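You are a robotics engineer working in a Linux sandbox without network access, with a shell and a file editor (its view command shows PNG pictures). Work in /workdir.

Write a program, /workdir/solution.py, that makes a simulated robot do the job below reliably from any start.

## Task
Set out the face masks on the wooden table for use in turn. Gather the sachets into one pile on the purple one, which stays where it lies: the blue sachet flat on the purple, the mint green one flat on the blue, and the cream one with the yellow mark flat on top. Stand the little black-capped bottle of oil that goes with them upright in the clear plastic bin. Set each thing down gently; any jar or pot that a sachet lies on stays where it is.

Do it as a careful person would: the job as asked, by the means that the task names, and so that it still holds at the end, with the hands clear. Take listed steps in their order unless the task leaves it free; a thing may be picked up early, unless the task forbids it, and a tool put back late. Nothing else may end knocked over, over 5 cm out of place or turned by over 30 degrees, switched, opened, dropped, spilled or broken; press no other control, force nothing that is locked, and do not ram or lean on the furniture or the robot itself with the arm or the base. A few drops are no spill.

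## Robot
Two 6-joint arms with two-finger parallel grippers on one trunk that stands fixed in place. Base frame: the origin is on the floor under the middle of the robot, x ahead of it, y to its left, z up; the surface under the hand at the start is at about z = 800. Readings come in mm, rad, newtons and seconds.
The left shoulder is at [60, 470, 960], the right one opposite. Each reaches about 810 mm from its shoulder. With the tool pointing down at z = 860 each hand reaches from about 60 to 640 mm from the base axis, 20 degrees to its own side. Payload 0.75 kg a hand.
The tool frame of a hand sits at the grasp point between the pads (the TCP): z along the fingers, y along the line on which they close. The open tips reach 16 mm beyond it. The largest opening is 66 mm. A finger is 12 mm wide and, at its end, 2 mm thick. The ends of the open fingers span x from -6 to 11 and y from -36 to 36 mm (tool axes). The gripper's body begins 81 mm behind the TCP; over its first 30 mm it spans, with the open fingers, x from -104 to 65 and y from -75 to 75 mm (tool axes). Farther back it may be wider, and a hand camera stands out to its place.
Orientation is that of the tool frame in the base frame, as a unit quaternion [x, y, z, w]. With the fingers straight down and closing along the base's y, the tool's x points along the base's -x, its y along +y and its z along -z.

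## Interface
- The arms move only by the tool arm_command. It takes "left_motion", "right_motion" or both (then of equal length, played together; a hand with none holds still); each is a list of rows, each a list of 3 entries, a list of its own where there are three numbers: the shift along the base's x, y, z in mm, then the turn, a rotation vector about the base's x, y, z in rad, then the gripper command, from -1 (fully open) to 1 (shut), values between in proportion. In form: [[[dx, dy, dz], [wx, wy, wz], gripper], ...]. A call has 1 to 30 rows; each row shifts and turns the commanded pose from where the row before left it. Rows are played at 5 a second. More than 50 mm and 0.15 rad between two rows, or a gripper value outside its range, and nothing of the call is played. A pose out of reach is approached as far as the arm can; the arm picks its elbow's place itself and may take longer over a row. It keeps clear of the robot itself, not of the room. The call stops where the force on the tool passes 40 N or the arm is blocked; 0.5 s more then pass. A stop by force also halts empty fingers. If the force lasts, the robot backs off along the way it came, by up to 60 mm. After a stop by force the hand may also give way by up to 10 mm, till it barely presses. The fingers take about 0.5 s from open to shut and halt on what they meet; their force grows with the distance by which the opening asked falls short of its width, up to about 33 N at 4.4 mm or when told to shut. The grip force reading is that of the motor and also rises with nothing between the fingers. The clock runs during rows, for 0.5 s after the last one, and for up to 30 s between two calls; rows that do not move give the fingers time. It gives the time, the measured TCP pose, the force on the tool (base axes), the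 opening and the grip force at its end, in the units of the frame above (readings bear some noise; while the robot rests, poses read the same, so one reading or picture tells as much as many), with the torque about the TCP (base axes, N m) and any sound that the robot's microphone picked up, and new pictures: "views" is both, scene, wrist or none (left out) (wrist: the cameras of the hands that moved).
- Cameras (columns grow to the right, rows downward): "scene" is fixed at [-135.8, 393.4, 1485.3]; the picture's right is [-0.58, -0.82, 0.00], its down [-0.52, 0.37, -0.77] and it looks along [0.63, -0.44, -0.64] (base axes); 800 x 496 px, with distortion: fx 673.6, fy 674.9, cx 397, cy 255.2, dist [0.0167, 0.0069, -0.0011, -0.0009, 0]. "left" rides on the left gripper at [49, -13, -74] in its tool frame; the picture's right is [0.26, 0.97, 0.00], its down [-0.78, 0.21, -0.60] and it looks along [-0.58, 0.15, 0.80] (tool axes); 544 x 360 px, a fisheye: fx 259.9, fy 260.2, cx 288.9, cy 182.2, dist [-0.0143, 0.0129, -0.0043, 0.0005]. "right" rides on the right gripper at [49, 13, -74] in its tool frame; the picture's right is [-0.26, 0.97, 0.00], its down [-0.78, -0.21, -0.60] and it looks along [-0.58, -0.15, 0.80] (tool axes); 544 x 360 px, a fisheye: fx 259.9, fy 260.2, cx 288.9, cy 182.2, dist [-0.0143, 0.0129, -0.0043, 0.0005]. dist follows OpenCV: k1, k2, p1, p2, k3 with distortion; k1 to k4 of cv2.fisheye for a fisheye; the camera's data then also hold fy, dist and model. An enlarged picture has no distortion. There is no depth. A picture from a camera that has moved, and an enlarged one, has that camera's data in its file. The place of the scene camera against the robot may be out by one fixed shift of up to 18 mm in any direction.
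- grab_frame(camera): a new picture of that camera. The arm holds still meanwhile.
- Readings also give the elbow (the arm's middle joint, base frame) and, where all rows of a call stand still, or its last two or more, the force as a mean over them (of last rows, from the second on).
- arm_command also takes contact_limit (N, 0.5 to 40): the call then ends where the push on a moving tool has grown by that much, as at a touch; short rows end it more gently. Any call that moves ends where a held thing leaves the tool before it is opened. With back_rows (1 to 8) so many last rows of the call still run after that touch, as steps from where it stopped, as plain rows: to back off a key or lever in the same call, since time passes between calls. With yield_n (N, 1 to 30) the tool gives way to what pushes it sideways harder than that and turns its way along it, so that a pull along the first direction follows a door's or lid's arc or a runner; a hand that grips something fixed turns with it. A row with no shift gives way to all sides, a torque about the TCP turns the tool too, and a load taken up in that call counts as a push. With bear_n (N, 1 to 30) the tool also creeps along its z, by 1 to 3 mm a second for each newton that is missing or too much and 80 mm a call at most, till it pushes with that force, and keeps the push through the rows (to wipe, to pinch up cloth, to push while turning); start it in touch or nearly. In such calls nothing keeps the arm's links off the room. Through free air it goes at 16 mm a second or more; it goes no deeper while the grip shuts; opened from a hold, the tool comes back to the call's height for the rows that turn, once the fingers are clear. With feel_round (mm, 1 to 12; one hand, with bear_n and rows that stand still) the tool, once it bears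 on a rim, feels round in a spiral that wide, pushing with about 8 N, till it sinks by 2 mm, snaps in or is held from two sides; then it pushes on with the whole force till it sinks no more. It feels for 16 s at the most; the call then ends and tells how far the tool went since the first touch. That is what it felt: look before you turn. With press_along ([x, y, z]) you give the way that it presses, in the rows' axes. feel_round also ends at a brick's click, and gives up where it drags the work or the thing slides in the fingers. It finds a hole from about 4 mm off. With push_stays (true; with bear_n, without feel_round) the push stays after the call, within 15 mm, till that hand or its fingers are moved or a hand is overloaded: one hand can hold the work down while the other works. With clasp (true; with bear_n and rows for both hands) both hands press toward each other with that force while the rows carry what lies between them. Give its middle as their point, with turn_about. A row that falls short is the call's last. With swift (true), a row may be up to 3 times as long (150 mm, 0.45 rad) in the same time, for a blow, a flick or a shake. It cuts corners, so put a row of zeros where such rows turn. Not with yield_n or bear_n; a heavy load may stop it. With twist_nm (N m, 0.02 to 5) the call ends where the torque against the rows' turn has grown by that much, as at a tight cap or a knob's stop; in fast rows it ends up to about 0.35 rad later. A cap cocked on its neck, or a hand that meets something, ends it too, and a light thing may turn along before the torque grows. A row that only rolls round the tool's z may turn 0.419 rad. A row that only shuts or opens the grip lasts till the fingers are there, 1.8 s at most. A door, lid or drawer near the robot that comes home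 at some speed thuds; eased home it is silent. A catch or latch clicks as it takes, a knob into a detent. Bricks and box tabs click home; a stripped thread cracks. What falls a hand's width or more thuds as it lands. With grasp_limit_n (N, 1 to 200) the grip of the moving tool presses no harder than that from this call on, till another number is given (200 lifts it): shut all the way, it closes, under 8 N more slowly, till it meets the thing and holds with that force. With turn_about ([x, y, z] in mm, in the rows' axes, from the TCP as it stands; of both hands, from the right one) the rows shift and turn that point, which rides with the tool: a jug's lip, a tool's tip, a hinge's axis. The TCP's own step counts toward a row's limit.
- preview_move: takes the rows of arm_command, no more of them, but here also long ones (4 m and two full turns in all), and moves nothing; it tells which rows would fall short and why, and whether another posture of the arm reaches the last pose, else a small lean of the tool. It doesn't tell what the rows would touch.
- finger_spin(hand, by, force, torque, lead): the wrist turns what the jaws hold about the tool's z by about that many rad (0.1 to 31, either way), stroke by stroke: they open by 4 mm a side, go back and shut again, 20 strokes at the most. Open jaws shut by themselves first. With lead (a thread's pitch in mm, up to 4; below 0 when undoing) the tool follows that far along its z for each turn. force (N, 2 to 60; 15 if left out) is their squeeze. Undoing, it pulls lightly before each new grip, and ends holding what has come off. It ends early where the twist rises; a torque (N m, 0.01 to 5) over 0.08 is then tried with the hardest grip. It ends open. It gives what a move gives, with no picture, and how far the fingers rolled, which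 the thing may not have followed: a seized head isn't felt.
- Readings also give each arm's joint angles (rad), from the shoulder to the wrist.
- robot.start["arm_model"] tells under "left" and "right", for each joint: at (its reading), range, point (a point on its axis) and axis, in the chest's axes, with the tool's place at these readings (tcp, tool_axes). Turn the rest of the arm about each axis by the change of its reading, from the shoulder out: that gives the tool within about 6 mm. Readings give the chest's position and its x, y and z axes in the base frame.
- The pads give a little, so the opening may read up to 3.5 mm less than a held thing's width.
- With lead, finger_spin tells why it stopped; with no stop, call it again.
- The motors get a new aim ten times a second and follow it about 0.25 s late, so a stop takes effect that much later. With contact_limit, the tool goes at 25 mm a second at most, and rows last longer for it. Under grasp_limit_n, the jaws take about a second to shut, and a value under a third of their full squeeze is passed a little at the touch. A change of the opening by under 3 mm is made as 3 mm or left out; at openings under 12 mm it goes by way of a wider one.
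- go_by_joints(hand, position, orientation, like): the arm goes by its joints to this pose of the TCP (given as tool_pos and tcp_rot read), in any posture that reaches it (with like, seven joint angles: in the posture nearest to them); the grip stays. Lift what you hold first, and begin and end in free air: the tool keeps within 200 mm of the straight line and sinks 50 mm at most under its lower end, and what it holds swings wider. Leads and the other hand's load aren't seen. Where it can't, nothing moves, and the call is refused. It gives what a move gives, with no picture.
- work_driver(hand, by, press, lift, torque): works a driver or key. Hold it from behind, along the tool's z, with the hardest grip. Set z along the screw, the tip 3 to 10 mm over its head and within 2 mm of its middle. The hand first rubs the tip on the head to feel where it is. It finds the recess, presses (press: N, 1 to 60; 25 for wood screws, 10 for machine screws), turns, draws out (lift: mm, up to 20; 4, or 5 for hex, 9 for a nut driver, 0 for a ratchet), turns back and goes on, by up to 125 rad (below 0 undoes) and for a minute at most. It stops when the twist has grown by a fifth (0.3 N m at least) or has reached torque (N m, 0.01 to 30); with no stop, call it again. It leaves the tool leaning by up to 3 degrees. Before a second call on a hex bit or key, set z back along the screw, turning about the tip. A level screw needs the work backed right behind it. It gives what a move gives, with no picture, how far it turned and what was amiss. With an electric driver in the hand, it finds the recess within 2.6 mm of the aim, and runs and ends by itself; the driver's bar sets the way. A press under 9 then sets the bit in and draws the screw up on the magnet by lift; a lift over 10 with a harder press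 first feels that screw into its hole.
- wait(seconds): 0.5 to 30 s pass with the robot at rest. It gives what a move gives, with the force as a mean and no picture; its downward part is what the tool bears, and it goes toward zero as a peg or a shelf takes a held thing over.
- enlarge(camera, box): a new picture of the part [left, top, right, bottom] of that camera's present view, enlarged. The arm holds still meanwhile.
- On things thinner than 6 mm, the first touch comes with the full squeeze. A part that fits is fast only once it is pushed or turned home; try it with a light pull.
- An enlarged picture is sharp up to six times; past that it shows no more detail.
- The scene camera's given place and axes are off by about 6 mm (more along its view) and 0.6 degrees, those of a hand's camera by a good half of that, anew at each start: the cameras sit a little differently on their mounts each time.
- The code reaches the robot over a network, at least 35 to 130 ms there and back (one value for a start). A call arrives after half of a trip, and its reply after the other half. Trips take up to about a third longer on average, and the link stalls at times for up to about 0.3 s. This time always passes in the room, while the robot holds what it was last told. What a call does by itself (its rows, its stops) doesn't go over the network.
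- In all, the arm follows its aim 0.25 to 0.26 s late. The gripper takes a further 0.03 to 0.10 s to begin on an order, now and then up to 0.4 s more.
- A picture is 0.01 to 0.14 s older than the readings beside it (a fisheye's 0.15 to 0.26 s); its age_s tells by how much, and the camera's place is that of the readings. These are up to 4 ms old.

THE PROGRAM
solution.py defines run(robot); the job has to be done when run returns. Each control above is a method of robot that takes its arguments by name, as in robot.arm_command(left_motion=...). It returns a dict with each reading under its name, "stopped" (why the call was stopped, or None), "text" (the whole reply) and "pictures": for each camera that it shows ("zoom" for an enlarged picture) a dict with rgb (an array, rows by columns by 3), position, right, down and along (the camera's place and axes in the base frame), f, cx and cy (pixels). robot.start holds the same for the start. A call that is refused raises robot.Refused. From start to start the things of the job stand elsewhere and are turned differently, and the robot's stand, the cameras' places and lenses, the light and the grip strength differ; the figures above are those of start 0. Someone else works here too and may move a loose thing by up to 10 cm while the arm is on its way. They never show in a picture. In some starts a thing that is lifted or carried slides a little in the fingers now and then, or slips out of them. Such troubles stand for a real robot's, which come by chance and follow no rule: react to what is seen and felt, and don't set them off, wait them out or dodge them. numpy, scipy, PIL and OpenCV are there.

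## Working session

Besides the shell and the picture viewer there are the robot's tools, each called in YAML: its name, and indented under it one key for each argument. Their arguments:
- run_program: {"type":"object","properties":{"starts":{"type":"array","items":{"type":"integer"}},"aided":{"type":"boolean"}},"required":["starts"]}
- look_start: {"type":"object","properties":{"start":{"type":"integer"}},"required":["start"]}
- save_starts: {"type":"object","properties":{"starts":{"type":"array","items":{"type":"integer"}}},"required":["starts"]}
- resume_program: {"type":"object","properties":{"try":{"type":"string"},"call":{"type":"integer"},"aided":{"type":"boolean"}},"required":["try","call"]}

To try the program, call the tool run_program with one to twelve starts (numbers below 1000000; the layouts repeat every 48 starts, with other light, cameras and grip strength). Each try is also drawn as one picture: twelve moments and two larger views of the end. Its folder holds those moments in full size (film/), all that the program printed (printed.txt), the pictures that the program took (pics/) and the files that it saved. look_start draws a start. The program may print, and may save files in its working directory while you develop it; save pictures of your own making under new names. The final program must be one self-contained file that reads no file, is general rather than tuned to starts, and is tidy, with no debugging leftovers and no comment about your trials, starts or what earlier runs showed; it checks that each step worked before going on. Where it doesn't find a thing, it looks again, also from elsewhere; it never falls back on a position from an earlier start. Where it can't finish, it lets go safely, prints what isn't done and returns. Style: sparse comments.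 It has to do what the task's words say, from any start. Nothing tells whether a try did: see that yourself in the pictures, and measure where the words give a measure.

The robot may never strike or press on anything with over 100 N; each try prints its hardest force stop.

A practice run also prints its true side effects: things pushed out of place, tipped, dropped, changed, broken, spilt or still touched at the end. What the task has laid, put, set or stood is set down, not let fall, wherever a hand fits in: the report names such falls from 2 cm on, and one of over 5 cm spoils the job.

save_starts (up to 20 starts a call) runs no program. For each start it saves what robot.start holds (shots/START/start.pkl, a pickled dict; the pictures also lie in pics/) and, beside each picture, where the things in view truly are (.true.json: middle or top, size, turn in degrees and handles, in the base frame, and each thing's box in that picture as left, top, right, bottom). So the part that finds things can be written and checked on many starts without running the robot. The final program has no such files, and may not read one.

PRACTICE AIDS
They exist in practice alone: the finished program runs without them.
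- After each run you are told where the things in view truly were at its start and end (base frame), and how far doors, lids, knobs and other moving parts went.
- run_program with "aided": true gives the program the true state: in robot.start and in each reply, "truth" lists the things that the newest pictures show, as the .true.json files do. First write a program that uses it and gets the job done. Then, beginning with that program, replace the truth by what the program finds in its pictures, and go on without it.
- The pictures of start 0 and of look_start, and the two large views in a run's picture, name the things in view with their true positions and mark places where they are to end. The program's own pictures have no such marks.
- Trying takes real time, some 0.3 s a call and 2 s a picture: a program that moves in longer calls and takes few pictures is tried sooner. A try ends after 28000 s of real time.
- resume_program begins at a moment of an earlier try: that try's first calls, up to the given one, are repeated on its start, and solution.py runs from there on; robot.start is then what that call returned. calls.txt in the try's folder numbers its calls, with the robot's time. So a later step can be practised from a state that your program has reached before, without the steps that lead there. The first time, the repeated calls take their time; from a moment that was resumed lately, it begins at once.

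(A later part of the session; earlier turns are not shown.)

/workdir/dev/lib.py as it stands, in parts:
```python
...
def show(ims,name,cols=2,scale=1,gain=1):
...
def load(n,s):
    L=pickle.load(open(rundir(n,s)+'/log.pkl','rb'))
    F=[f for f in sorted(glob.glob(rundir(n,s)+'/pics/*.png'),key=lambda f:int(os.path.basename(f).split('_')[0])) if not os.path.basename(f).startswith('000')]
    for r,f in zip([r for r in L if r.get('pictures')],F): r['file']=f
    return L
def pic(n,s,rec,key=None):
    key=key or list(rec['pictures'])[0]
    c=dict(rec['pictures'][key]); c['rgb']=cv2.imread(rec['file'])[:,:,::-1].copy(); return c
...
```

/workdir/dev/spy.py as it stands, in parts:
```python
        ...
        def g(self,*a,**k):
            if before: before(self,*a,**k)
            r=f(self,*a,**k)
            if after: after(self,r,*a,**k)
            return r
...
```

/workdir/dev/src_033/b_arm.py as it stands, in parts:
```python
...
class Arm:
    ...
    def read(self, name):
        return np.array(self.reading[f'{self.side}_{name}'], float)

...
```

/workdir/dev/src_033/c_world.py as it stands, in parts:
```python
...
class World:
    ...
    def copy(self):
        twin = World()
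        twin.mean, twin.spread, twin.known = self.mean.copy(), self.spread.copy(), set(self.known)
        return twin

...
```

run_program:
  starts: [146,148,150,156,165,173,177,188,190,172,184,144]

```text
start 146: the program ran to its end; ended at 316 s after 169 calls; force stops 0; side effects: none; picture: runs/033_start146/film.png
truly, at the start (base frame, mm): oil dropper bottle middle [400.0, 64.0, 840.0], turned -90.0 degrees; clear organiser bin top [530.0, -126.0, 803.0], turned 0.0 degrees; face mask sachet middle [370.0, -76.0, 897.0], turned -90.0 degrees; face mask sachet middle [552.0, 138.0, 802.0], turned 91.0 degrees; face mask sachet middle [580.0, 274.0, 855.0], turned -90.0 degrees; face mask sachet middle [380.0, 204.0, 855.0], turned -90.0 degrees; cotton bud pot middle [370.0, -76.0, 847.0], turned -90.0 degrees; lid middle [400.0, 64.0, 874.0], turned -90.0 degrees; clay mask jar middle [380.0, 204.0, 825.0], turned -90.0 degrees; clear organiser bin middle [530.0, -126.0, 837.0], turned 0.0 degrees; face cream jar middle [580.0, 274.0, 825.0], turned -90.0 degrees
truly, at the end (base frame, mm): oil dropper bottle middle [531.0, -123.0, 843.0], turned -135.0 degrees; clear organiser bin top [526.0, -127.0, 803.0], turned 1.0 degrees; face mask sachet middle [554.0, 136.0, 806.0]; face mask sachet middle [552.0, 138.0, 803.0]; face mask sachet middle [555.0, 134.0, 810.0]; face mask sachet middle [554.0, 129.0, 814.0]; lid middle [380.0, 203.0, 848.0], turned -90.0 degrees; dial middle [-50.0, -720.0, 868.0], turned to 0.0 degrees (shut 0.0, open 355.0)
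truly, parts that move: dial turns from 0 (shut) to 355 (open) degrees: 0 at the start, 0 to 0 on the way, 0 at the end
views 5
bl ld f0 p20 w2.0/0 >+6 p57/58 s0 (-1 4 t0) 
mi lu f114 p20 w2.0/2 w1.5/1 >-64 p57/58 s0 (4 1 t6) 
cr lu f90 p20 w2.0/0 w2.0/2 >-64 p38/39 s0 (5 -3 t-2) 
bottle r p72 w31.0 w30.8 dz-3 Done: the sachets are piled and the bottle stands in the bin.

start 148: the program ran to its end; ended at 324 s after 168 calls; force stops 0; side effects: none; picture: runs/033_start148/film.png
truly, at the start (base frame, mm): oil dropper bottle middle [450.0, 66.0, 840.0], turned -90.0 degrees; clear organiser bin top [564.0, -148.0, 803.0], turned -175.0 degrees; face mask sachet middle [420.0, -74.0, 897.0], turned -90.0 degrees; face mask sachet middle [615.0, 119.0, 802.0], turned 141.0 degrees; face mask sachet middle [630.0, 276.0, 855.0], turned -90.0 degrees; face mask sachet middle [430.0, 206.0, 855.0], turned -90.0 degrees; cotton bud pot middle [420.0, -74.0, 847.0], turned -90.0 degrees; lid middle [450.0, 66.0, 874.0], turned -90.0 degrees; clear organiser bin middle [564.0, -148.0, 837.0], turned -175.0 degrees; clay mask jar middle [430.0, 206.0, 825.0], turned -90.0 degrees; face cream jar middle [630.0, 276.0, 825.0], turned -90.0 degrees
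truly, at the end (base frame, mm): oil dropper bottle middle [566.0, -144.0, 843.0], turned -133.0 degrees; clear organiser bin top [564.0, -148.0, 803.0], turned -175.0 degrees; face mask sachet middle [642.0, 101.0, 806.0]; face mask sachet middle [615.0, 119.0, 802.0], turned 141.0 degrees; face mask sachet middle [629.0, 105.0, 811.0]; face mask sachet middle [622.0, 110.0, 815.0]; lid middle [430.0, 205.0, 848.0], turned -90.0 degrees
truly, parts that move: dial turns from 0 (shut) to 355 (open) degrees: 0 at the start, 0 to 0 on the way, 0 at the end
views 5
bl lu f102 p20 w1.6/1 w2.0/1 >-2 p47/48 s0 o20 (27 -19 t6) 
mi lu f90 p24 w1.2/0 w2.0/1 >-62 p47/48 s0 (4 -2 t1) 
cr lu f90 p20 w2.0/0 w1.6/1 >-52 p38/39 s0 (0 -2 t0) 
bottle r p60 w30.0 w30.4 dz24 Done: the sachets are piled and the bottle stands in the bin.

start 150: the program ran to its end; ended at 388 s after 197 calls; force stops 0; side effects: none; picture: runs/033_start150/film.png
truly, at the start (base frame, mm): oil dropper bottle middle [400.0, 124.0, 840.0], turned -90.0 degrees; clear organiser bin top [517.0, -167.0, 803.0], turned 3.0 degrees; face mask sachet middle [370.0, -16.0, 897.0], turned -90.0 degrees; face mask sachet middle [535.0, 188.0, 802.0], turned 83.0 degrees; face mask sachet middle [580.0, 334.0, 855.0], turned -90.0 degrees; face mask sachet middle [380.0, 264.0, 855.0], turned -90.0 degrees; cotton bud pot middle [370.0, -16.0, 847.0], turned -90.0 degrees; lid middle [400.0, 124.0, 874.0], turned -90.0 degrees; clay mask jar middle [380.0, 264.0, 825.0], turned -90.0 degrees; clear organiser bin middle [517.0, -167.0, 837.0], turned 3.0 degrees; face cream jar middle [580.0, 334.0, 825.0], turned -90.0 degrees
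truly, at the end (base frame, mm): oil dropper bottle middle [517.0, -134.0, 843.0], turned -45.0 degrees; clear organiser bin top [517.0, -167.0, 803.0], turned 3.0 degrees; face mask sachet middle [555.0, 176.0, 807.0]; face mask sachet middle [535.0, 188.0, 802.0], turned 83.0 degrees; face mask sachet middle [545.0, 186.0, 811.0]; face mask sachet middle [543.0, 185.0, 815.0]; lid middle [380.0, 264.0, 848.0], turned -90.0 degrees; clay mask jar middle [380.0, 264.0, 825.0], turned -90.0 degrees; lid middle [580.0, 334.0, 848.0], turned -90.0 degrees; dial middle [-50.0, -720.0, 868.0], turned to 0.0 degrees (shut 0.0, open 355.0)
truly, parts that move: dial turns from 0 (shut) to 355 (open) degrees: 0 at the start, 0 to 0 on the way, 0 at the end
views 5
bl ld f14 p20 w2.0/3 >+49 p57/58 s0 o12 (5 -22 t1) 
mi lu f114 p20 w2.0/1 w2.0/3 >-71 p47/48 s0 (-4 2 t9) 
cr lu f90 p20 w1.2/1 w2.0/0 >-70 p38/68 s0 (2 2 t2) 
bottle r p50 w30.7 w30.2 dz16 Done: the sachets are piled and the bottle stands in the bin.

start 156: the program ran to its end; ended at 326 s after 173 calls; force stops 0; side effects: none; picture: runs/033_start156/film.png
truly, at the start (base frame, mm): oil dropper bottle middle [400.0, -8.0, 840.0], turned -90.0 degrees; face mask sachet middle [370.0, -148.0, 897.0], turned -90.0 degrees; face mask sachet middle [520.0, 44.0, 802.0], turned 174.0 degrees; face mask sachet middle [580.0, 202.0, 855.0], turned -90.0 degrees; face mask sachet middle [380.0, 132.0, 855.0], turned -90.0 degrees; cotton bud pot middle [370.0, -148.0, 847.0], turned -90.0 degrees; lid middle [400.0, -8.0, 874.0], turned -90.0 degrees; clay mask jar middle [380.0, 132.0, 825.0], turned -90.0 degrees; clear organiser bin middle [521.0, -216.0, 837.0], turned -11.0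 degrees; face cream jar middle [580.0, 202.0, 825.0], turned -90.0 degrees
truly, at the end (base frame, mm): oil dropper bottle middle [526.0, -213.0, 843.0], turned -144.0 degrees; clear organiser bin top [521.0, -216.0, 803.0], turned -11.0 degrees; face mask sachet middle [528.0, 40.0, 807.0]; face mask sachet middle [520.0, 44.0, 802.0], turned 174.0 degrees; face mask sachet middle [517.0, 37.0, 811.0]; face mask sachet middle [524.0, 39.0, 815.0]
views 5
bl ru f90 p20 w1.4/1 w1.2/1 >+47 p47/48 s0 o12 (3 -8 t2) 
mi lu f90 p20 w1.2/0 w1.4/1 >-2 p57/58 s0 (-7 -4 t-2) 
cr lu f90 p20 w1.0/1 w1.4/0 >-13 p57/58 s0 (5 -1 t0) 
bottle r p85 w30.7 w30.7 dz5 Done: the sachets are piled and the bottle stands in the bin.

start 165: the program ran to its end; ended at 329 s after 172 calls; force stops 0; side effects: none; picture: runs/033_start165/film.png
truly, at the start (base frame, mm): oil dropper bottle middle [400.0, 69.0, 840.0], turned -90.0 degrees; clear organiser bin top [527.0, -109.0, 803.0], turned 2.0 degrees; face mask sachet middle [370.0, -71.0, 897.0], turned -90.0 degrees; face mask sachet middle [536.0, 114.0, 802.0], turned 62.0 degrees; face mask sachet middle [580.0, 279.0, 855.0], turned -90.0 degrees; face mask sachet middle [380.0, 209.0, 855.0], turned -90.0 degrees; cotton bud pot middle [370.0, -71.0, 847.0], turned -90.0 degrees; lid middle [400.0, 69.0, 874.0], turned -90.0 degrees; clay mask jar middle [380.0, 209.0, 825.0], turned -90.0 degrees; clear organiser bin middle [527.0, -109.0, 837.0], turned 2.0 degrees; face cream jar middle [580.0, 279.0, 825.0], turned -90.0 degrees
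truly, at the end (base frame, mm): oil dropper bottle middle [528.0, -106.0, 843.0], turned -139.0 degrees; clear organiser bin top [526.0, -109.0, 803.0], turned 2.0 degrees; face mask sachet middle [561.0, 94.0, 806.0]; face mask sachet middle [533.0, 114.0, 802.0], turned 63.0 degrees; face mask sachet middle [543.0, 92.0, 810.0]; face mask sachet middle [540.0, 105.0, 814.0]; lid middle [380.0, 208.0, 848.0], turned -90.0 degrees; clay mask jar middle [380.0, 208.0, 825.0], turned -90.0 degrees
views 5
bl lu f102 p20 w1.4/1 w1.4/0 >-7 p57/58 s0 (26 -13 t-13) 
mi lu f114 p20 w2.0/3 w2.0/1 >-77 p57/58 s0 (9 -7 t2) 
cr lu f90 p20 w2.0/1 w2.0/0 >-78 p38/39 s0 (-3 1 t1) 
bottle r p72 w30.8 w30.8 dz-0 Done: the sachets are piled and the bottle stands in the bin.

start 173: the program ran to its end; ended at 316 s after 174 calls; force stops 0; side effects: none; picture: runs/033_start173/film.png
truly, at the start (base frame, mm): oil dropper bottle middle [450.0, 49.0, 840.0], turned -90.0 degrees; clear organiser bin top [556.0, -184.0, 803.0], turned 178.0 degrees; face mask sachet middle [420.0, -91.0, 897.0], turned -90.0 degrees; face mask sachet middle [618.0, 62.0, 802.0], turned 44.0 degrees; face mask sachet middle [630.0, 259.0, 855.0], turned -90.0 degrees; face mask sachet middle [430.0, 189.0, 855.0], turned -90.0 degrees; cotton bud pot middle [420.0, -91.0, 847.0], turned -90.0 degrees; clay mask jar middle [430.0, 189.0, 825.0], turned -90.0 degrees; lid middle [450.0, 49.0, 874.0], turned -90.0 degrees; clear organiser bin middle [556.0, -184.0, 837.0], turned 178.0 degrees
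truly, at the end (base frame, mm): oil dropper bottle middle [557.0, -183.0, 843.0], turned -142.0 degrees; clear organiser bin top [556.0, -184.0, 803.0], turned 178.0 degrees; face mask sachet middle [638.0, 72.0, 807.0]; face mask sachet middle [618.0, 62.0, 802.0], turned 44.0 degrees; face mask sachet middle [627.0, 73.0, 810.0]; face mask sachet middle [624.0, 63.0, 814.0]; dial middle [0.0, -720.0, 868.0], turned to 0.0 degrees (shut 0.0, open 355.0); kitchen timer middle [0.0, -720.0, 837.0], turned -170.0 degrees
truly, parts that move: dial turns from 0 (shut) to 355 (open) degrees: 0 at the start, 0 to 0 on the way, 0 at the end
views 5
bl lu f102 p20 w2.1/1 w1.7/2 >-6 p47/48 s20 o20 (19 13 t7) 
mi lu f102 p20 w2.1/1 w2.1/0 >-65 p38/39 s0 (-3 1 t2) 
cr lu f90 p20 w1.5/0 w1.3/0 >-66 p38/39 s0 (2 -1 t4) 
bottle r p60 w30.9 w30.7 dz-1 Done: the sachets are piled and the bottle stands in the bin.

start 177: the program ran to its end; ended at 316 s after 164 calls; force stops 0; side effects: none; picture: runs/033_start177/film.png
truly, at the start (base frame, mm): oil dropper bottle middle [400.0, 1.0, 840.0], turned -90.0 degrees; clear organiser bin top [520.0, -190.0, 803.0], turned -1.0 degrees; face mask sachet middle [370.0, -139.0, 897.0], turned -90.0 degrees; face mask sachet middle [635.0, 62.0, 802.0], turned -57.0 degrees; face mask sachet middle [580.0, 211.0, 855.0], turned -90.0 degrees; face mask sachet middle [380.0, 141.0, 855.0], turned -90.0 degrees; cotton bud pot middle [370.0, -139.0, 847.0], turned -90.0 degrees; lid middle [400.0, 1.0, 874.0], turned -90.0 degrees; clay mask jar middle [380.0, 141.0, 825.0], turned -90.0 degrees; clear organiser bin middle [520.0, -190.0, 837.0], turned -1.0 degrees; face cream jar middle [580.0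, 211.0, 825.0], turned -90.0 degrees
truly, at the end (base frame, mm): oil dropper bottle middle [520.0, -183.0, 843.0], turned -128.0 degrees; clear organiser bin top [519.0, -184.0, 803.0], turned -1.0 degrees; face mask sachet middle [631.0, 61.0, 807.0]; face mask sachet middle [635.0, 62.0, 802.0], turned -56.0 degrees; face mask sachet middle [637.0, 66.0, 811.0]; face mask sachet middle [637.0, 64.0, 815.0]
views 5
bl ld f166 p16 w2.0/1 >+4 p38/39 s20 (-3 -1 t-3) 
mi lu f90 p20 w1.7/0 w2.0/3 >-35 p47/48 s0 (2 6 t6) 
cr lu f90 p20 w1.2/0 w1.7/1 >-25 p47/48 s0 (-1 1 t-1) 
bottle r p85 w30.7 w30.7 dz-1 Done: the sachets are piled and the bottle stands in the bin.

start 188: the program did not end by itself; ended at 288 s after 155 calls; force stops 0; side effects: oil bottle is still touched; picture: runs/033_start188/film.png
truly, at the start (base frame, mm): oil dropper bottle middle [450.0, 64.0, 840.0], turned -90.0 degrees; clear organiser bin top [573.0, -103.0, 803.0], turned 161.0 degrees; face mask sachet middle [420.0, -76.0, 897.0], turned -90.0 degrees; face mask sachet middle [648.0, 115.0, 802.0], turned -176.0 degrees; face mask sachet middle [630.0, 274.0, 855.0], turned -90.0 degrees; face mask sachet middle [430.0, 204.0, 855.0], turned -90.0 degrees; clay mask jar middle [430.0, 204.0, 825.0], turned -90.0 degrees; lid middle [450.0, 64.0, 874.0], turned -90.0 degrees; cotton bud pot middle [420.0, -76.0, 847.0], turned -90.0 degrees; face cream jar middle [630.0, 274.0, 825.0], turned -90.0 degrees; clear organiser bin middle [573.0, -103.0, 837.0], turned 161.0 degrees
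truly, at the end (base frame, mm): oil dropper bottle middle [575.0, -106.0, 896.0], turned -77.0 degrees; clear organiser bin top [573.0, -103.0, 803.0], turned 161.0 degrees; face mask sachet middle [659.0, 110.0, 807.0]; face mask sachet middle [648.0, 115.0, 802.0], turned -176.0 degrees; face mask sachet middle [655.0, 113.0, 811.0]; face mask sachet middle [638.0, 116.0, 815.0]; lid middle [576.0, -106.0, 931.0], turned -77.0 degrees; clear organiser bin middle [573.0, -103.0, 837.0], turned 161.0 degrees; cotton bud pot middle [420.0, -79.0, 847.0], turned -89.0 degrees; lid middle [430.0, 202.0, 848.0], turned -90.0 degrees; clay mask jar middle [430.0, 202.0, 825.0], turned -90.0 degrees; lid middle [631.0, 270.0, 848.0], turned -89.0 degrees; face cream jar middle [631.0, 270.0, 825.0], turned -89.0 degrees
truly, parts that move: dial turns from 0 (shut) to 355 (open) degrees: 0 at the start, 0 to 0 on the way, 0 at the end
views 5
bl lu f102 p20 w2.0/2 w2.0/1 >-1 p47/48 s20 (11 -4 t8) 
mi lu f102 p20 w1.2/1 w2.0/0 >-51 p38/39 s0 (1 1 t5) 
cr lu f90 p20 w1.0/0 w1.0/0 >-11 p47/48 s0 (-15 0 t2) 
bottle r p60 w30.2

start 190: the program ran to its end; ended at 342 s after 178 calls; force stops 0; side effects: none; picture: runs/033_start190/film.png
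truly, at the start (base frame, mm): oil dropper bottle middle [400.0, 101.0, 840.0], turned -90.0 degrees; clear organiser bin top [501.0, -153.0, 803.0], turned 3.0 degrees; face mask sachet middle [370.0, -39.0, 897.0], turned -90.0 degrees; face mask sachet middle [578.0, 159.0, 802.0], turned -180.0 degrees; face mask sachet middle [580.0, 311.0, 855.0], turned -90.0 degrees; face mask sachet middle [380.0, 241.0, 855.0], turned -90.0 degrees; cotton bud pot middle [370.0, -39.0, 847.0], turned -90.0 degrees; lid middle [400.0, 101.0, 874.0], turned -90.0 degrees; clear organiser bin middle [501.0, -153.0, 837.0], turned 3.0 degrees; clay mask jar middle [380.0, 241.0, 825.0], turned -90.0 degrees; face cream jar middle [580.0, 311.0, 825.0], turned -90.0 degrees
truly, at the end (base frame, mm): oil dropper bottle middle [510.0, -152.0, 843.0], turned -141.0 degrees; clear organiser bin top [502.0, -153.0, 803.0], turned 3.0 degrees; face mask sachet middle [612.0, 139.0, 806.0]; face mask sachet middle [578.0, 159.0, 802.0], turned -180.0 degrees; face mask sachet middle [610.0, 143.0, 810.0]; face mask sachet middle [601.0, 148.0, 814.0]; lid middle [380.0, 238.0, 848.0], turned -90.0 degrees; clay mask jar middle [380.0, 238.0, 825.0], turned -90.0 degrees
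truly, parts that move: dial turns from 0 (shut) to 355 (open) degrees: 0 at the start, 0 to 0 on the way, 0 at the end
views 5
bl lu f102 p20 w1.6/1 w1.9/1 >-1 p57/58 s0 o20 (33 -19 t-3) 
mi lu f90 p20 w1.4/1 w1.9/1 >-1 p57/58 s0 (14 -7 t-6) 
cr lu f90 p20 w1.3/0 w1.4/1 >-1 p57/58 s0 (7 -2 t1) 
bottle r p60 w30.7 w30.7 dz14 Done: the sachets are piled and the bottle stands in the bin.

start 172: the program ran to its end; ended at 338 s after 176 calls; force stops 0; side effects: none; picture: runs/033_start172/film.png
truly, at the start (base frame, mm): oil dropper bottle middle [350.0, -106.0, 840.0], turned -90.0 degrees; clear organiser bin top [478.0, -309.0, 803.0], turned 166.0 degrees; face mask sachet middle [320.0, -246.0, 897.0], turned -90.0 degrees; face mask sachet middle [628.0, -98.0, 802.0], turned 74.0 degrees; face mask sachet middle [530.0, 104.0, 855.0], turned -90.0 degrees; face mask sachet middle [330.0, 34.0, 855.0], turned -90.0 degrees; lid middle [350.0, -106.0, 874.0], turned -90.0 degrees; clay mask jar middle [330.0, 34.0, 825.0], turned -90.0 degrees; cotton bud pot middle [320.0, -246.0, 847.0], turned -90.0 degrees; face cream jar middle [530.0, 104.0, 825.0], turned -90.0 degrees; clear organiser bin middle [478.0, -309.0, 837.0], turned 166.0 degrees
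truly, at the end (base frame, mm): oil dropper bottle middle [482.0, -309.0, 843.0], turned -135.0 degrees; clear organiser bin top [478.0, -309.0, 803.0], turned 166.0 degrees; face mask sachet middle [635.0, -87.0, 807.0]; face mask sachet middle [628.0, -98.0, 802.0], turned 74.0 degrees; face mask sachet middle [634.0, -88.0, 811.0]; face mask sachet middle [630.0, -82.0, 815.0]; lid middle [482.0, -309.0, 877.0], turned -135.0 degrees; cotton bud pot middle [320.0, -243.0, 847.0], turned -90.0 degrees; clear organiser bin middle [478.0, -309.0, 837.0], turned 166.0 degrees
views 8
bl ru f90 p20 w1.6/1 w1.6/0 >+13 p47/48 s0 (9 9 t7) 
mi ru f78 p20 w2.0/1 w1.6/2 ~79 >+13 p47/48 s0 (3 3 t-5) 
cr ru f78 p34 w2.0/2 w2.0/1 >+13 p47/48 s0 (1 11 t3) 
bottle r p85 w30.4 w30.4 dz-4 Done: the sachets are piled and the bottle stands in the bin.

start 184: the program ran to its end; ended at 339 s after 182 calls; force stops 0; side effects: none; picture: runs/033_start184/film.png
truly, at the start (base frame, mm): oil dropper bottle middle [350.0, -117.0, 840.0], turned -90.0 degrees; clear organiser bin top [469.0, -298.0, 803.0], turned 173.0 degrees; face mask sachet middle [320.0, -257.0, 897.0], turned -90.0 degrees; face mask sachet middle [617.0, -80.0, 802.0], turned -100.0 degrees; face mask sachet middle [530.0, 93.0, 855.0], turned -90.0 degrees; face mask sachet middle [330.0, 23.0, 855.0], turned -90.0 degrees; lid middle [330.0, 23.0, 848.0], turned -90.0 degrees; clay mask jar middle [330.0, 23.0, 825.0], turned -90.0 degrees; lid middle [350.0, -117.0, 874.0], turned -90.0 degrees; cotton bud pot middle [320.0, -257.0, 847.0], turned -90.0 degrees; face cream jar middle [530.0, 93.0, 825.0], turned -90.0 degrees; clear organiser bin middle [469.0, -298.0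, 837.0], turned 173.0 degrees
truly, at the end (base frame, mm): oil dropper bottle middle [474.0, -295.0, 843.0], turned -132.0 degrees; clear organiser bin top [469.0, -298.0, 803.0], turned 173.0 degrees; face mask sachet middle [620.0, -68.0, 807.0]; face mask sachet middle [617.0, -80.0, 802.0], turned -100.0 degrees; face mask sachet middle [623.0, -74.0, 811.0]; face mask sachet middle [622.0, -70.0, 815.0]; lid middle [474.0, -295.0, 877.0], turned -132.0 degrees; cotton bud pot middle [320.0, -253.0, 847.0], turned -90.0 degrees; clear organiser bin middle [469.0, -298.0, 837.0], turned 173.0 degrees
views 8
bl ru f90 p20 w1.6/0 w1.6/2 >+15 p47/48 s0 (8 10 t12) 
mi ru f78 p20 w1.9/2 w2.2/0 >+15 p47/48 s0 (6 -1 t-3) 
cr ru f78 p34 w1.2/1 w1.9/2 >+15 p47/48 s0 (0 4 t-2) 
bottle r p85 w30.1 w30.1 dz-3 Done: the sachets are piled and the bottle stands in the bin.

start 144: the program ran to its end; ended at 315 s after 165 calls; force stops 0; side effects: none; picture: runs/033_start144/film.png
truly, at the start (base frame, mm): oil dropper bottle middle [400.0, 64.0, 840.0], turned -90.0 degrees; clear organiser bin top [521.0, -115.0, 803.0], turned -176.0 degrees; face mask sachet middle [370.0, -76.0, 897.0], turned -90.0 degrees; face mask sachet middle [520.0, 162.0, 802.0], turned 95.0 degrees; face mask sachet middle [580.0, 274.0, 855.0], turned -90.0 degrees; face mask sachet middle [380.0, 204.0, 855.0], turned -90.0 degrees; cotton bud pot middle [370.0, -76.0, 847.0], turned -90.0 degrees; lid middle [400.0, 64.0, 874.0], turned -90.0 degrees; clay mask jar middle [380.0, 204.0, 825.0], turned -90.0 degrees; clear organiser bin middle [521.0, -115.0, 837.0], turned -176.0 degrees; face cream jar middle [580.0, 274.0, 825.0], turned -90.0 degrees
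truly, at the end (base frame, mm): oil dropper bottle middle [521.0, -111.0, 843.0], turned -134.0 degrees; clear organiser bin top [521.0, -115.0, 803.0], turned -176.0 degrees; face mask sachet middle [535.0, 141.0, 807.0]; face mask sachet middle [520.0, 162.0, 802.0], turned 95.0 degrees; face mask sachet middle [540.0, 151.0, 811.0]; face mask sachet middle [533.0, 163.0, 815.0]; lid middle [380.0, 204.0, 848.0], turned -90.0 degrees
views 5
bl ld f0 p20 w2.0/1 >+46 p67/68 s45 o20 (-4 -24 t-1) 
mi lu f114 p20 w1.2/1 w1.2/1 >-74 p47/48 s0 o12 (3 11 t4) 
cr lu f102 p20 w1.7/1 w2.0/1 >-74 p38/68 s0 (-6 5 t16) 
bottle r p72 w31.0 w30.7 dz-0 Done: the sachets are piled and the bottle stands in the bin.
```

```bash
cd /workdir; ls -la runs/033_start188 runs/033_start188/pics | head -60; tail -12 runs/033_start188/calls.txt | cut -c1-250; cat runs/033_start188/printed.txt; ls -d runs/*102; tail -5 runs/*_start102/calls.txt | cut -c1-250; cat runs/*_start102/printed.txt
```

```text
runs/033_start188:
total 1192
drwxr-xr-x   4 agent agent    4096 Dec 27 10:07 .
drwxr-xr-x 135 agent agent    4096 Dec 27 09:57 ..
-rw-r--r--   1 agent agent    3268 Jan  1  1970 calls.txt
drwxr-xr-x   2 agent agent    4096 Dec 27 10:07 film
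-rw-r--r--   1 agent agent 1121900 Jan  1  1970 film.png
drwxr-xr-x   2 agent agent    4096 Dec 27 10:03 pics
-rw-r--r--   1 agent agent     192 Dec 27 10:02 printed.txt
-rw-r--r--   1 agent agent   69708 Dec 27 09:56 solution.py

runs/033_start188/pics:
total 7784
drwxr-xr-x 2 agent agent   4096 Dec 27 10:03 .
drwxr-xr-x 4 agent agent   4096 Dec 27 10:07 ..
-rw-r--r-- 1 agent agent    273 Jan  1  1970 000_left.json
-rw-r--r-- 1 agent agent 240050 Jan  1  1970 000_left.png
-rw-r--r-- 1 agent agent    274 Jan  1  1970 000_right.json
-rw-r--r-- 1 agent agent 203115 Jan  1  1970 000_right.png
-rw-r--r-- 1 agent agent    277 Jan  1  1970 000_scene.json
-rw-r--r-- 1 agent agent 519728 Jan  1  1970 000_scene.png
-rw-r--r-- 1 agent agent    272 Jan  1  1970 007_left.json
-rw-r--r-- 1 agent agent 232859 Jan  1  1970 007_left.png
-rw-r--r-- 1 agent agent    275 Jan  1  1970 011_left.json
-rw-r--r-- 1 agent agent 236283 Jan  1  1970 011_left.png
-rw-r--r-- 1 agent agent    273 Jan  1  1970 015_left.json
-rw-r--r-- 1 agent agent 237560 Jan  1  1970 015_left.png
-rw-r--r-- 1 agent agent    273 Jan  1  1970 020_right.json
-rw-r--r-- 1 agent agent 213934 Jan  1  1970 020_right.png
-rw-r--r-- 1 agent agent    273 Jan  1  1970 024_right.json
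-rw-r--r-- 1 agent agent 212628 Jan  1  1970 024_right.png
-rw-r--r-- 1 agent agent    274 Jan  1  1970 030_left.json
-rw-r--r-- 1 agent agent 231553 Jan  1  1970 030_left.png
-rw-r--r-- 1 agent agent    273 Jan  1  1970 033_left.json
-rw-r--r-- 1 agent agent 233934 Jan  1  1970 033_left.png
-rw-r--r-- 1 agent agent    273 Jan  1  1970 037_left.json
-rw-r--r-- 1 agent agent 230375 Jan  1  1970 037_left.png
-rw-r--r-- 1 agent agent    273 Jan  1  1970 054_left.json
-rw-r--r-- 1 agent agent 230725 Jan  1  1970 054_left.png
-rw-r--r-- 1 agent agent    273 Jan  1  1970 058_left.json
-rw-r--r-- 1 agent agent 229521 Jan  1  1970 058_left.png
-rw-r--r-- 1 agent agent    275 Jan  1  1970 070_left.json
-rw-r--r-- 1 agent agent 234096 Jan  1  1970 070_left.png
-rw-r--r-- 1 agent agent    275 Jan  1  1970 074_left.json
-rw-r--r-- 1 agent agent 233176 Jan  1  1970 074_left.png
-rw-r--r-- 1 agent agent    275 Jan  1  1970 077_left.json
-rw-r--r-- 1 agent agent 232617 Jan  1  1970 077_left.png
-rw-r--r-- 1 agent agent    274 Jan  1  1970 081_left.json
-rw-r--r-- 1 agent agent 228987 Jan  1  1970 081_left.png
-rw-r--r-- 1 agent agent    274 Jan  1  1970 096_left.json
-rw-r--r-- 1 agent agent 235403 Jan  1  1970 096_left.png
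-rw-r--r-- 1 agent agent    275 Jan  1  1970 100_left.json
-rw-r--r-- 1 agent agent 235086 Jan  1  1970 100_left.png
-rw-r--r-- 1 agent agent    274 Jan  1  1970 109_left.json
-rw-r--r-- 1 agent agent 235886 Jan  1  1970 109_left.png
-rw-r--r-- 1 agent agent    275 Jan  1  1970 113_left.json
-rw-r--r-- 1 agent agent 234933 Jan  1  1970 113_left.png
-rw-r--r-- 1 agent agent    275 Jan  1  1970 116_left.json
-rw-r--r-- 1 agent agent 238016 Jan  1  1970 116_left.png
-rw-r--r-- 1 agent agent    274 Jan  1  1970 120_left.json
144 267.0 s arm_command
145 268.6 s arm_command
146 269.7 s wait
147 273.9 s arm_command
148 277.4 s arm_command
149 278.4 s wait
150 278.5 s grab_frame
151 282.6 s arm_command
152 283.8 s arm_command
153 285.0 s arm_command
154 286.2 s arm_command
155 287.6 s arm_command
views 5
bl lu f102 p20 w2.0/2 w2.0/1 >-1 p47/48 s20 (11 -4 t8) 
mi lu f102 p20 w1.2/1 w2.0/0 >-51 p38/39 s0 (1 1 t5) 
cr lu f90 p20 w1.0/0 w1.0/0 >-11 p47/48 s0 (-15 0 t2) 
bottle r p60 w30.2 runs/024_start102
142 251.8 s grab_frame
143 258.6 s arm_command
144 263.1 s arm_command
145 264.2 s wait
146 264.2 s grab_frame
Setback: the right arm stopped: stopped in row 3 (right hand): the force on the tool passed its limit at 40 N (the readings are from after the stop); the commanded pose is now the measured one
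@2 views 5
bl ld f14 p20 >+3 p57/57 s0 (-22 24 t1) 
mi lu f90 p20 >-87 p57/75 s0 Setback: the left arm stopped: stopped in row 1 (left hand): the held thing left the tool; the commanded pose is now the measured one
@73 >-87 p57/75 s0 Setback: the left arm cannot take up a planned pose
@75 >-87 p57/75 s0 Setback: the left arm cannot take up a planned pose
@75 >-87 p57/75 s0 Setback: the left arm cannot take up a planned pose
@75 
bottle r p50 Setback: the bottle is not where it was
@101 
bottle r p50 Setback: the bottle is not where it was
@126 
bottle r p50 
```

```bash
cd /workdir; free -m; nproc; cat /sys/fs/cgroup/memory.max /sys/fs/cgroup/memory.events /sys/fs/cgroup/memory.peak 2>/dev/null; ls -ld --time-style=full-iso runs/033_*/printed.txt runs/033_*/film | awk '{print $7,$9}' | cut -c1-8,19-; df -h /workdir | tail -1; du -sh runs
```

```text
               total        used        free      shared  buff/cache   available
Mem:            3984         358        3621          13         230        3626
Swap:              0           0           0
2
10:07:27 runs/033_start144/film
10:07:14 runs/033_start144/printed.txt
10:08:22 runs/033_start146/film
10:08:04 runs/033_start146/printed.txt
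10:08:43 runs/033_start148/film
10:08:29 runs/033_start148/printed.txt
10:10:25 runs/033_start150/film
10:10:03 runs/033_start150/printed.txt
10:08:38 runs/033_start156/film
10:08:23 runs/033_start156/printed.txt
10:08:44 runs/033_start165/film
10:08:26 runs/033_start165/printed.txt
10:09:19 runs/033_start172/film
10:09:04 runs/033_start172/printed.txt
10:08:25 runs/033_start173/film
10:08:05 runs/033_start173/printed.txt
10:08:38 runs/033_start177/film
10:08:19 runs/033_start177/printed.txt
10:08:45 runs/033_start184/film
10:08:25 runs/033_start184/printed.txt
10:07:19 runs/033_start188/film
10:02:59 runs/033_start188/printed.txt
10:08:08 runs/033_start190/film
10:07:46 runs/033_start190/printed.txt
/dev/vda        252G  3.3G   78G   5% /
1.7G	runs
```

View /workdir/runs/033_start188/film.png

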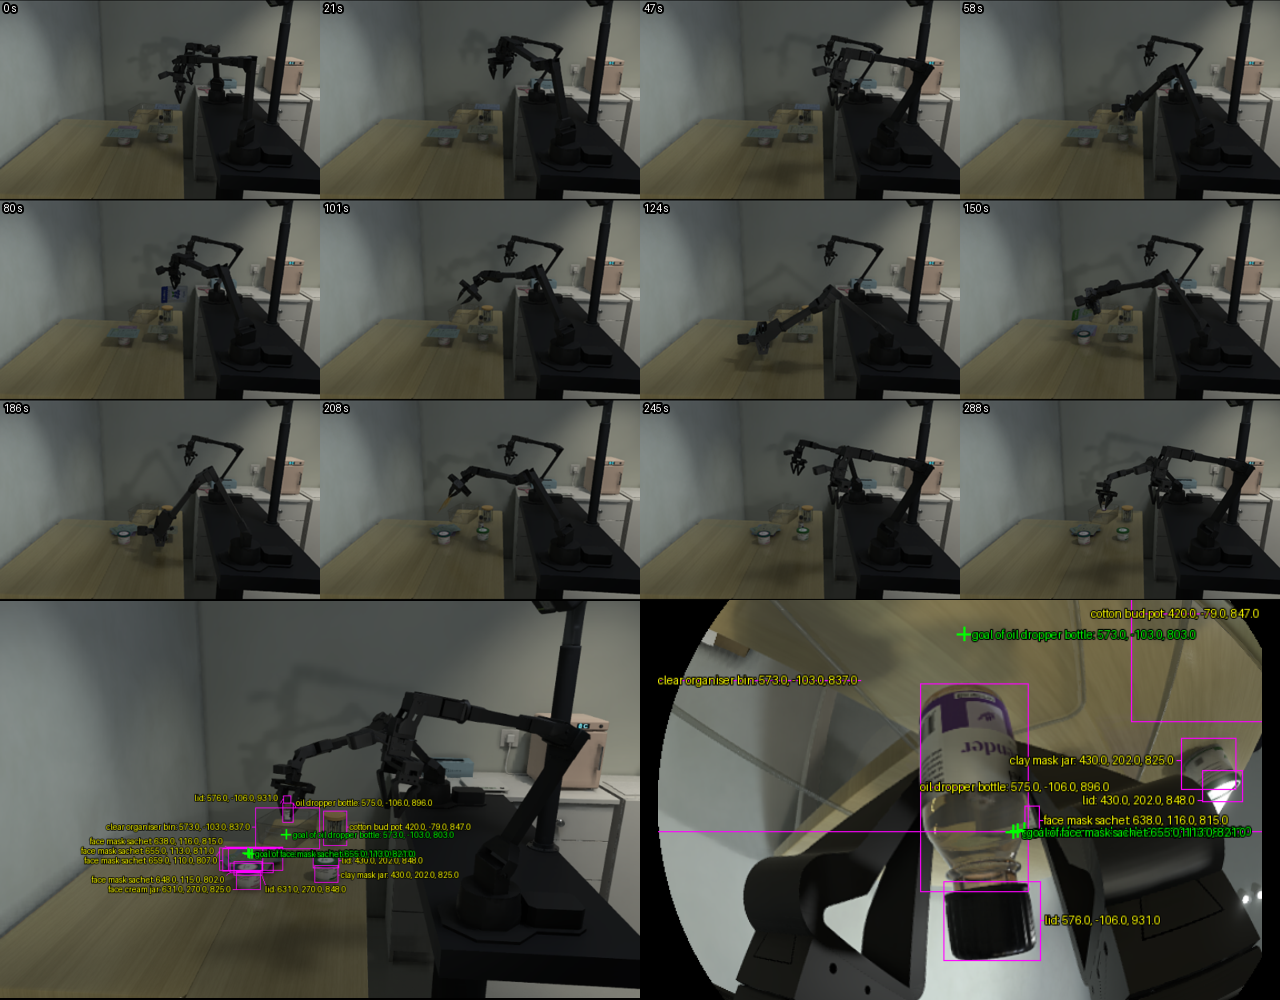

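```bash
cd /workdir; cat dev/lib.py dev/seepics.py dev/heldpics.py dev/calls.py | cut -c1-260; ls runs/033_start190/pics | grep png | tr '\n' ' '
```

```text
import glob,json,pickle,time,os,sys
for f in sorted(glob.glob('/workdir/src/[a-y]_*.py')): exec(compile(open(f).read(),f,'exec'))
np.set_printoptions(suppress=True,precision=2,linewidth=170)
def name_truth(T):
    o={}; S=sorted({(tuple(t['centre']),t['yaw']) for t in T if t['name']=='face mask sachet' and 'centre' in t and 'yaw' in t})
    for c,y in S:
        n='blue' if c[2]>880 else 'purple' if c[2]<820 else 'mint' if 'cream' in o else 'cream'
        o[n]=np.array([c[0],c[1],c[2]+.5,np.radians(y+90)])
    for t in T:
        if 'centre' not in t: continue
        if t['name']=='oil dropper bottle': o['bottle']=np.array([*t['centre'],0.])
        if t['name']=='clear organiser bin': o['bin']=np.array([*t['centre'],np.radians(t['yaw']+90)])
    return o
def truth(s):
    T=[]
    for c in ['scene','left','right']: T+=[t for t in json.load(open(f'/workdir/shots/{s%48}/pics/000_{c}.true.json'))['things'] if 'centre' in t]
    return name_truth(T)
def start(s): return pickle.load(open(f'/workdir/shots/{s}/start.pkl','rb'))
def show(ims,name,cols=2,scale=1,gain=1):
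    ims=[np.clip(i.astype(float)*gain,0,255).astype(np.uint8) for i in ims]
    ims=[np.dstack([i]*3) if i.ndim==2 else i for i in ims]
    H=max(i.shape[0] for i in ims); W=max(i.shape[1] for i in ims)
    ims=[cv2.copyMakeBorder(i,0,H-i.shape[0],0,W-i.shape[1],cv2.BORDER_CONSTANT) for i in ims]
    while len(ims)%cols: ims.append(ims[0]*0)
    im=np.vstack([np.hstack(ims[i:i+cols]) for i in range(0,len(ims),cols)])
    if scale!=1: im=cv2.resize(im,None,fx=scale,fy=scale,interpolation=cv2.INTER_AREA)
    cv2.imwrite(f'/workdir/view/{name}.png',im[:,:,::-1])
def rundir(n,s): return f'/workdir/runs/{int(n):03d}_start{s}'
def load(n,s):
    L=pickle.load(open(rundir(n,s)+'/log.pkl','rb'))
    F=[f for f in sorted(glob.glob(rundir(n,s)+'/pics/*.png'),key=lambda f:int(os.path.basename(f).split('_')[0])) if not os.path.basename(f).startswith('000')]
    for r,f in zip([r for r in L if r.get('pictures')],F): r['file']=f
    return L
def pic(n,s,rec,key=None):
    key=key or list(rec['pictures'])[0]
    c=dict(rec['pictures'][key]); c['rgb']=cv2.imread(rec['file'])[:,:,::-1].copy(); return c
class FakeArm(Arm):
    def __init__(s,side,reading): s.side=side; s.reading=reading
def shots_of(n,s):
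    L=load(n,s); out=[]; last=None
    for i,r in enumerate(L):
        if 'left_tool_pos' in r: last=r
        if r['call'] in('grab_frame','enlarge'):
            nx=L[i+1] if i+1<len(L) and L[i+1]['call']=='mark' else {}
            out.append((r,last,nx))
    return out
def scatter(series,title='',W=520,H=340,xl=None,yl=None):
    im=np.full((H,W,3),255,np.uint8); A=np.concatenate([np.array(p,float).reshape(-1,2) for p,c in series])
    xl=xl or (A[:,0].min(),A[:,0].max()+1e-9); yl=yl or (A[:,1].min(),A[:,1].max()+1e-9)
    f=lambda x,y:(int(40+(x-xl[0])/(xl[1]-xl[0])*(W-50)),int(H-20-(y-yl[0])/(yl[1]-yl[0])*(H-40)))
    for t in np.linspace(0,1,6):
        x=xl[0]+t*(xl[1]-xl[0]); y=yl[0]+t*(yl[1]-yl[0])
        cv2.line(im,f(x,yl[0]),f(x,yl[1]),(225,)*3); cv2.line(im,f(xl[0],y),f(xl[1],y),(225,)*3)
        cv2.putText(im,'%.3g'%x,(f(x,0)[0]-14,H-5),0,.38,(0,0,0)); cv2.putText(im,'%.3g'%y,(1,f(0,y)[1]+4),0,.38,(0,0,0))
    for p,c in series:
        for x,y in np.array(p,float).reshape(-1,2): cv2.circle(im,f(x,y),2,c,-1)
    cv2.putText(im,title,(45,14),0,.5,(0,0,0)); return im
def why(hold,way,solids):
    way=refine(way,20,.15); j,span=inverse(hold.side,*poses(hold,way))
    elbow,wrist,axes=links(hold.side,j); tcp=wrist+HAND*axes[...,2]
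    finger=FINGER+np.multiply.outer(way[:,5]/2,[0,1,0])[:,None]
    fingers=np.concatenate([finger,finger*[1,-1,1]],1)@np.swapaxes(axes,1,2)+tcp[:,None]; body=BODY[hold.side]@np.swapaxes(axes,1,2)+tcp[:,None]
    m=np.minimum(j-LOW,HIGH-j).min(0)
    return 'jump %.2f span %d q5 %.2f lim %.2f(j%d) table %d body %d fing %d arm %d'%(np.abs(np.diff(j,axis=0)).max() if len(j)>1 else 0,span.max(),j[:,4].min(),m.min(),m.argmin(),body[...,2].min()-TABLE,clearance(body,solids),clearance(fingers,solids),clearan
def scene(s,n='blue'):
    W=truth(s); i=ORDER.index(n)
    base=[PLATFORM,cylinder(W['bottle'],16,83),Solid(W['bin'],BIN,15.)]+[slab(W[k]) for k in ORDER[i+1:]]
    st={k:cylinder(W[k],37,W[k][2]-802.5) for k in ORDER[1:]}
    return W,base+[v for k,v in st.items() if k!=n],base+list(st.values())
def replay(n,s):
    job=Job.__new__(Job); job.world,job.shots,job.hints,job.stands,job.piled=World(),[],{},{},['purple']
    for r,last,nx in shots_of(n,s):
        sd=list(r['pictures'])[0]; arm=FakeArm(sd,last); arm.shoot=lambda: Shot(pic(n,s,r),arm)
        job.look(arm,seek=ORDER if len(job.shots)<7 else ())
        yield job,job.shots[-1],r
exec(open('/workdir/dev/lib.py').read())
def shot_at(n,s,L,i):
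    r=L[i]; last=[q for q in L[:i] if 'left_tool_pos' in q][-1]; side=list(r['pictures'])[0]
    sh=Shot(pic(n,s,r),FakeArm(side,last)); mk=[q for q in L[i:i+3] if q['call']=='mark' and q['tag']=='look']
    w=World()
    if mk: w.mean=mk[0]['mean'].copy(); w.known=set(mk[0]['known']); w.spread=mk[0]['spread'].copy(); sh.slack=mk[0]['slack']
    sh.calibrate(w[side]); return sh,w
def drawn_on(sh,w,label=''):
    im=sh.camera['rgb'].astype(float); im=np.clip(im*115/im[im.sum(2)>20].mean(),0,255).astype(np.uint8).copy()
    for k,p in w.sachets.items():
        for u in sh.pixels(placed(p,EDGE)): cv2.circle(im,tuple(int(round(v)) for v in np.clip(u,-99,999)),1,{'purple':(255,0,255),'blue':(0,0,255),'mint':(0,255,0),'cream':(255,128,0)}[k],-1)
    cv2.putText(im,label,(5,20),0,.7,(255,255,0),2); return im
if __name__=='__main__':
    n,s=int(sys.argv[1]),int(sys.argv[2]); L=load(n,s); want=[int(a) for a in sys.argv[3:]]
    I=[i for i,r in enumerate(L) if r.get('file') and list(r['pictures'])[0] in SHOULDER]; print([L[i]['n'] for i in I])
    show([drawn_on(*shot_at(n,s,L,i),str(L[i]['n'])) for i in I if L[i]['n'] in want],'a',cols=3,scale=.9)
exec(open('/workdir/dev/lib.py').read())
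ims=[]
for n,s in [(30,6),(30,25),(30,9),(29,11),(28,25)]:
    L=load(n,s); name=None
    for i,r in enumerate(L):
        if r['call']=='mark' and r['tag']=='pick': name=r['name']; g=r['grasp']; k=0
        if r['call']=='mark' and r['tag']=='look' and r['kw'].get('watch') and name and r['kw']['watch']!=name and k<1:
            k+=1; q=L[i-1]; im=pic(n,s,q)['rgb']; cv2.putText(im,f'{n} {s} {name} {q["n"]}',(5,20),0,.6,(255,255,0),2); ims.append(im)
show(ims[:12],'a',4,.62,1.3)
exec(open('/workdir/dev/lib.py').read())
n,s,a,b=map(int,sys.argv[1:5]); sd=sys.argv[5]
for r in load(n,s):
    if a<=r['n']<=b and sd+'_tool_pos' in r:
        M=r['kw'].get(sd+'_motion',[]); R=Rotation.from_quat(r[sd+'_tcp_rot']).as_matrix()
        print(r['n'],r['call'][:4],len(M),'t%.1f'%r['time'],np.round(r[sd+'_tool_pos']),'p%d'%np.degrees(np.arcsin(-R[2,2])),'F',np.round(r[sd+'_ft_force']),'w',r[sd+'_width'],r[sd+'_finger_force'],np.round(np.sum([x[0] for x in M],0)) if M else '',(r['stopped
000_left.png 000_right.png 000_scene.png 007_left.png 011_left.png 015_left.png 020_right.png 024_right.png 030_left.png 033_left.png 037_left.png 053_left.png 057_left.png 068_left.png 072_left.png 075_left.png 079_left.png 096_left.png 099_left.png 110_left.png 113_left.png 117_left.png 122_left.png 139_left.png 143_left.png 151_left.png 156_right.png 159_right.png 162_right.png 167_left.png 172_right.png 175_right.png 185_right.png 207_right.png 210_right.png 
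```

```bash
cd /workdir; cat > dev/heldpics.py <<'E'
exec(open('/workdir/dev/lib.py').read())
ims=[]
n=int(sys.argv[1])
for s in map(int,sys.argv[2:]):
    L=load(n,s); name=None
    for i,r in enumerate(L):
        if r['call']=='mark' and r['tag']=='pick': name=r['name']; g=r['grasp']; k=0
        if r['call']=='mark' and r['tag']=='look' and r['kw'].get('watch') and name and r['kw']['watch']!=name and k<1:
            k+=1; q=L[i-1]; im=pic(n,s,q)['rgb'].astype(float); im=np.clip(im*100/im[im.sum(2)>20].mean(),0,255).astype(np.uint8)[60:,100:480].copy(); cv2.putText(im,f'{s} {name} {q["n"]} d{g[3]:.0f}',(5,20),0,.6,(255,255,0),2); ims.append(im)
show(ims[:12],'a',3,1)
E
python dev/heldpics.py 33 190 165 148
```

```text
(no output)
```

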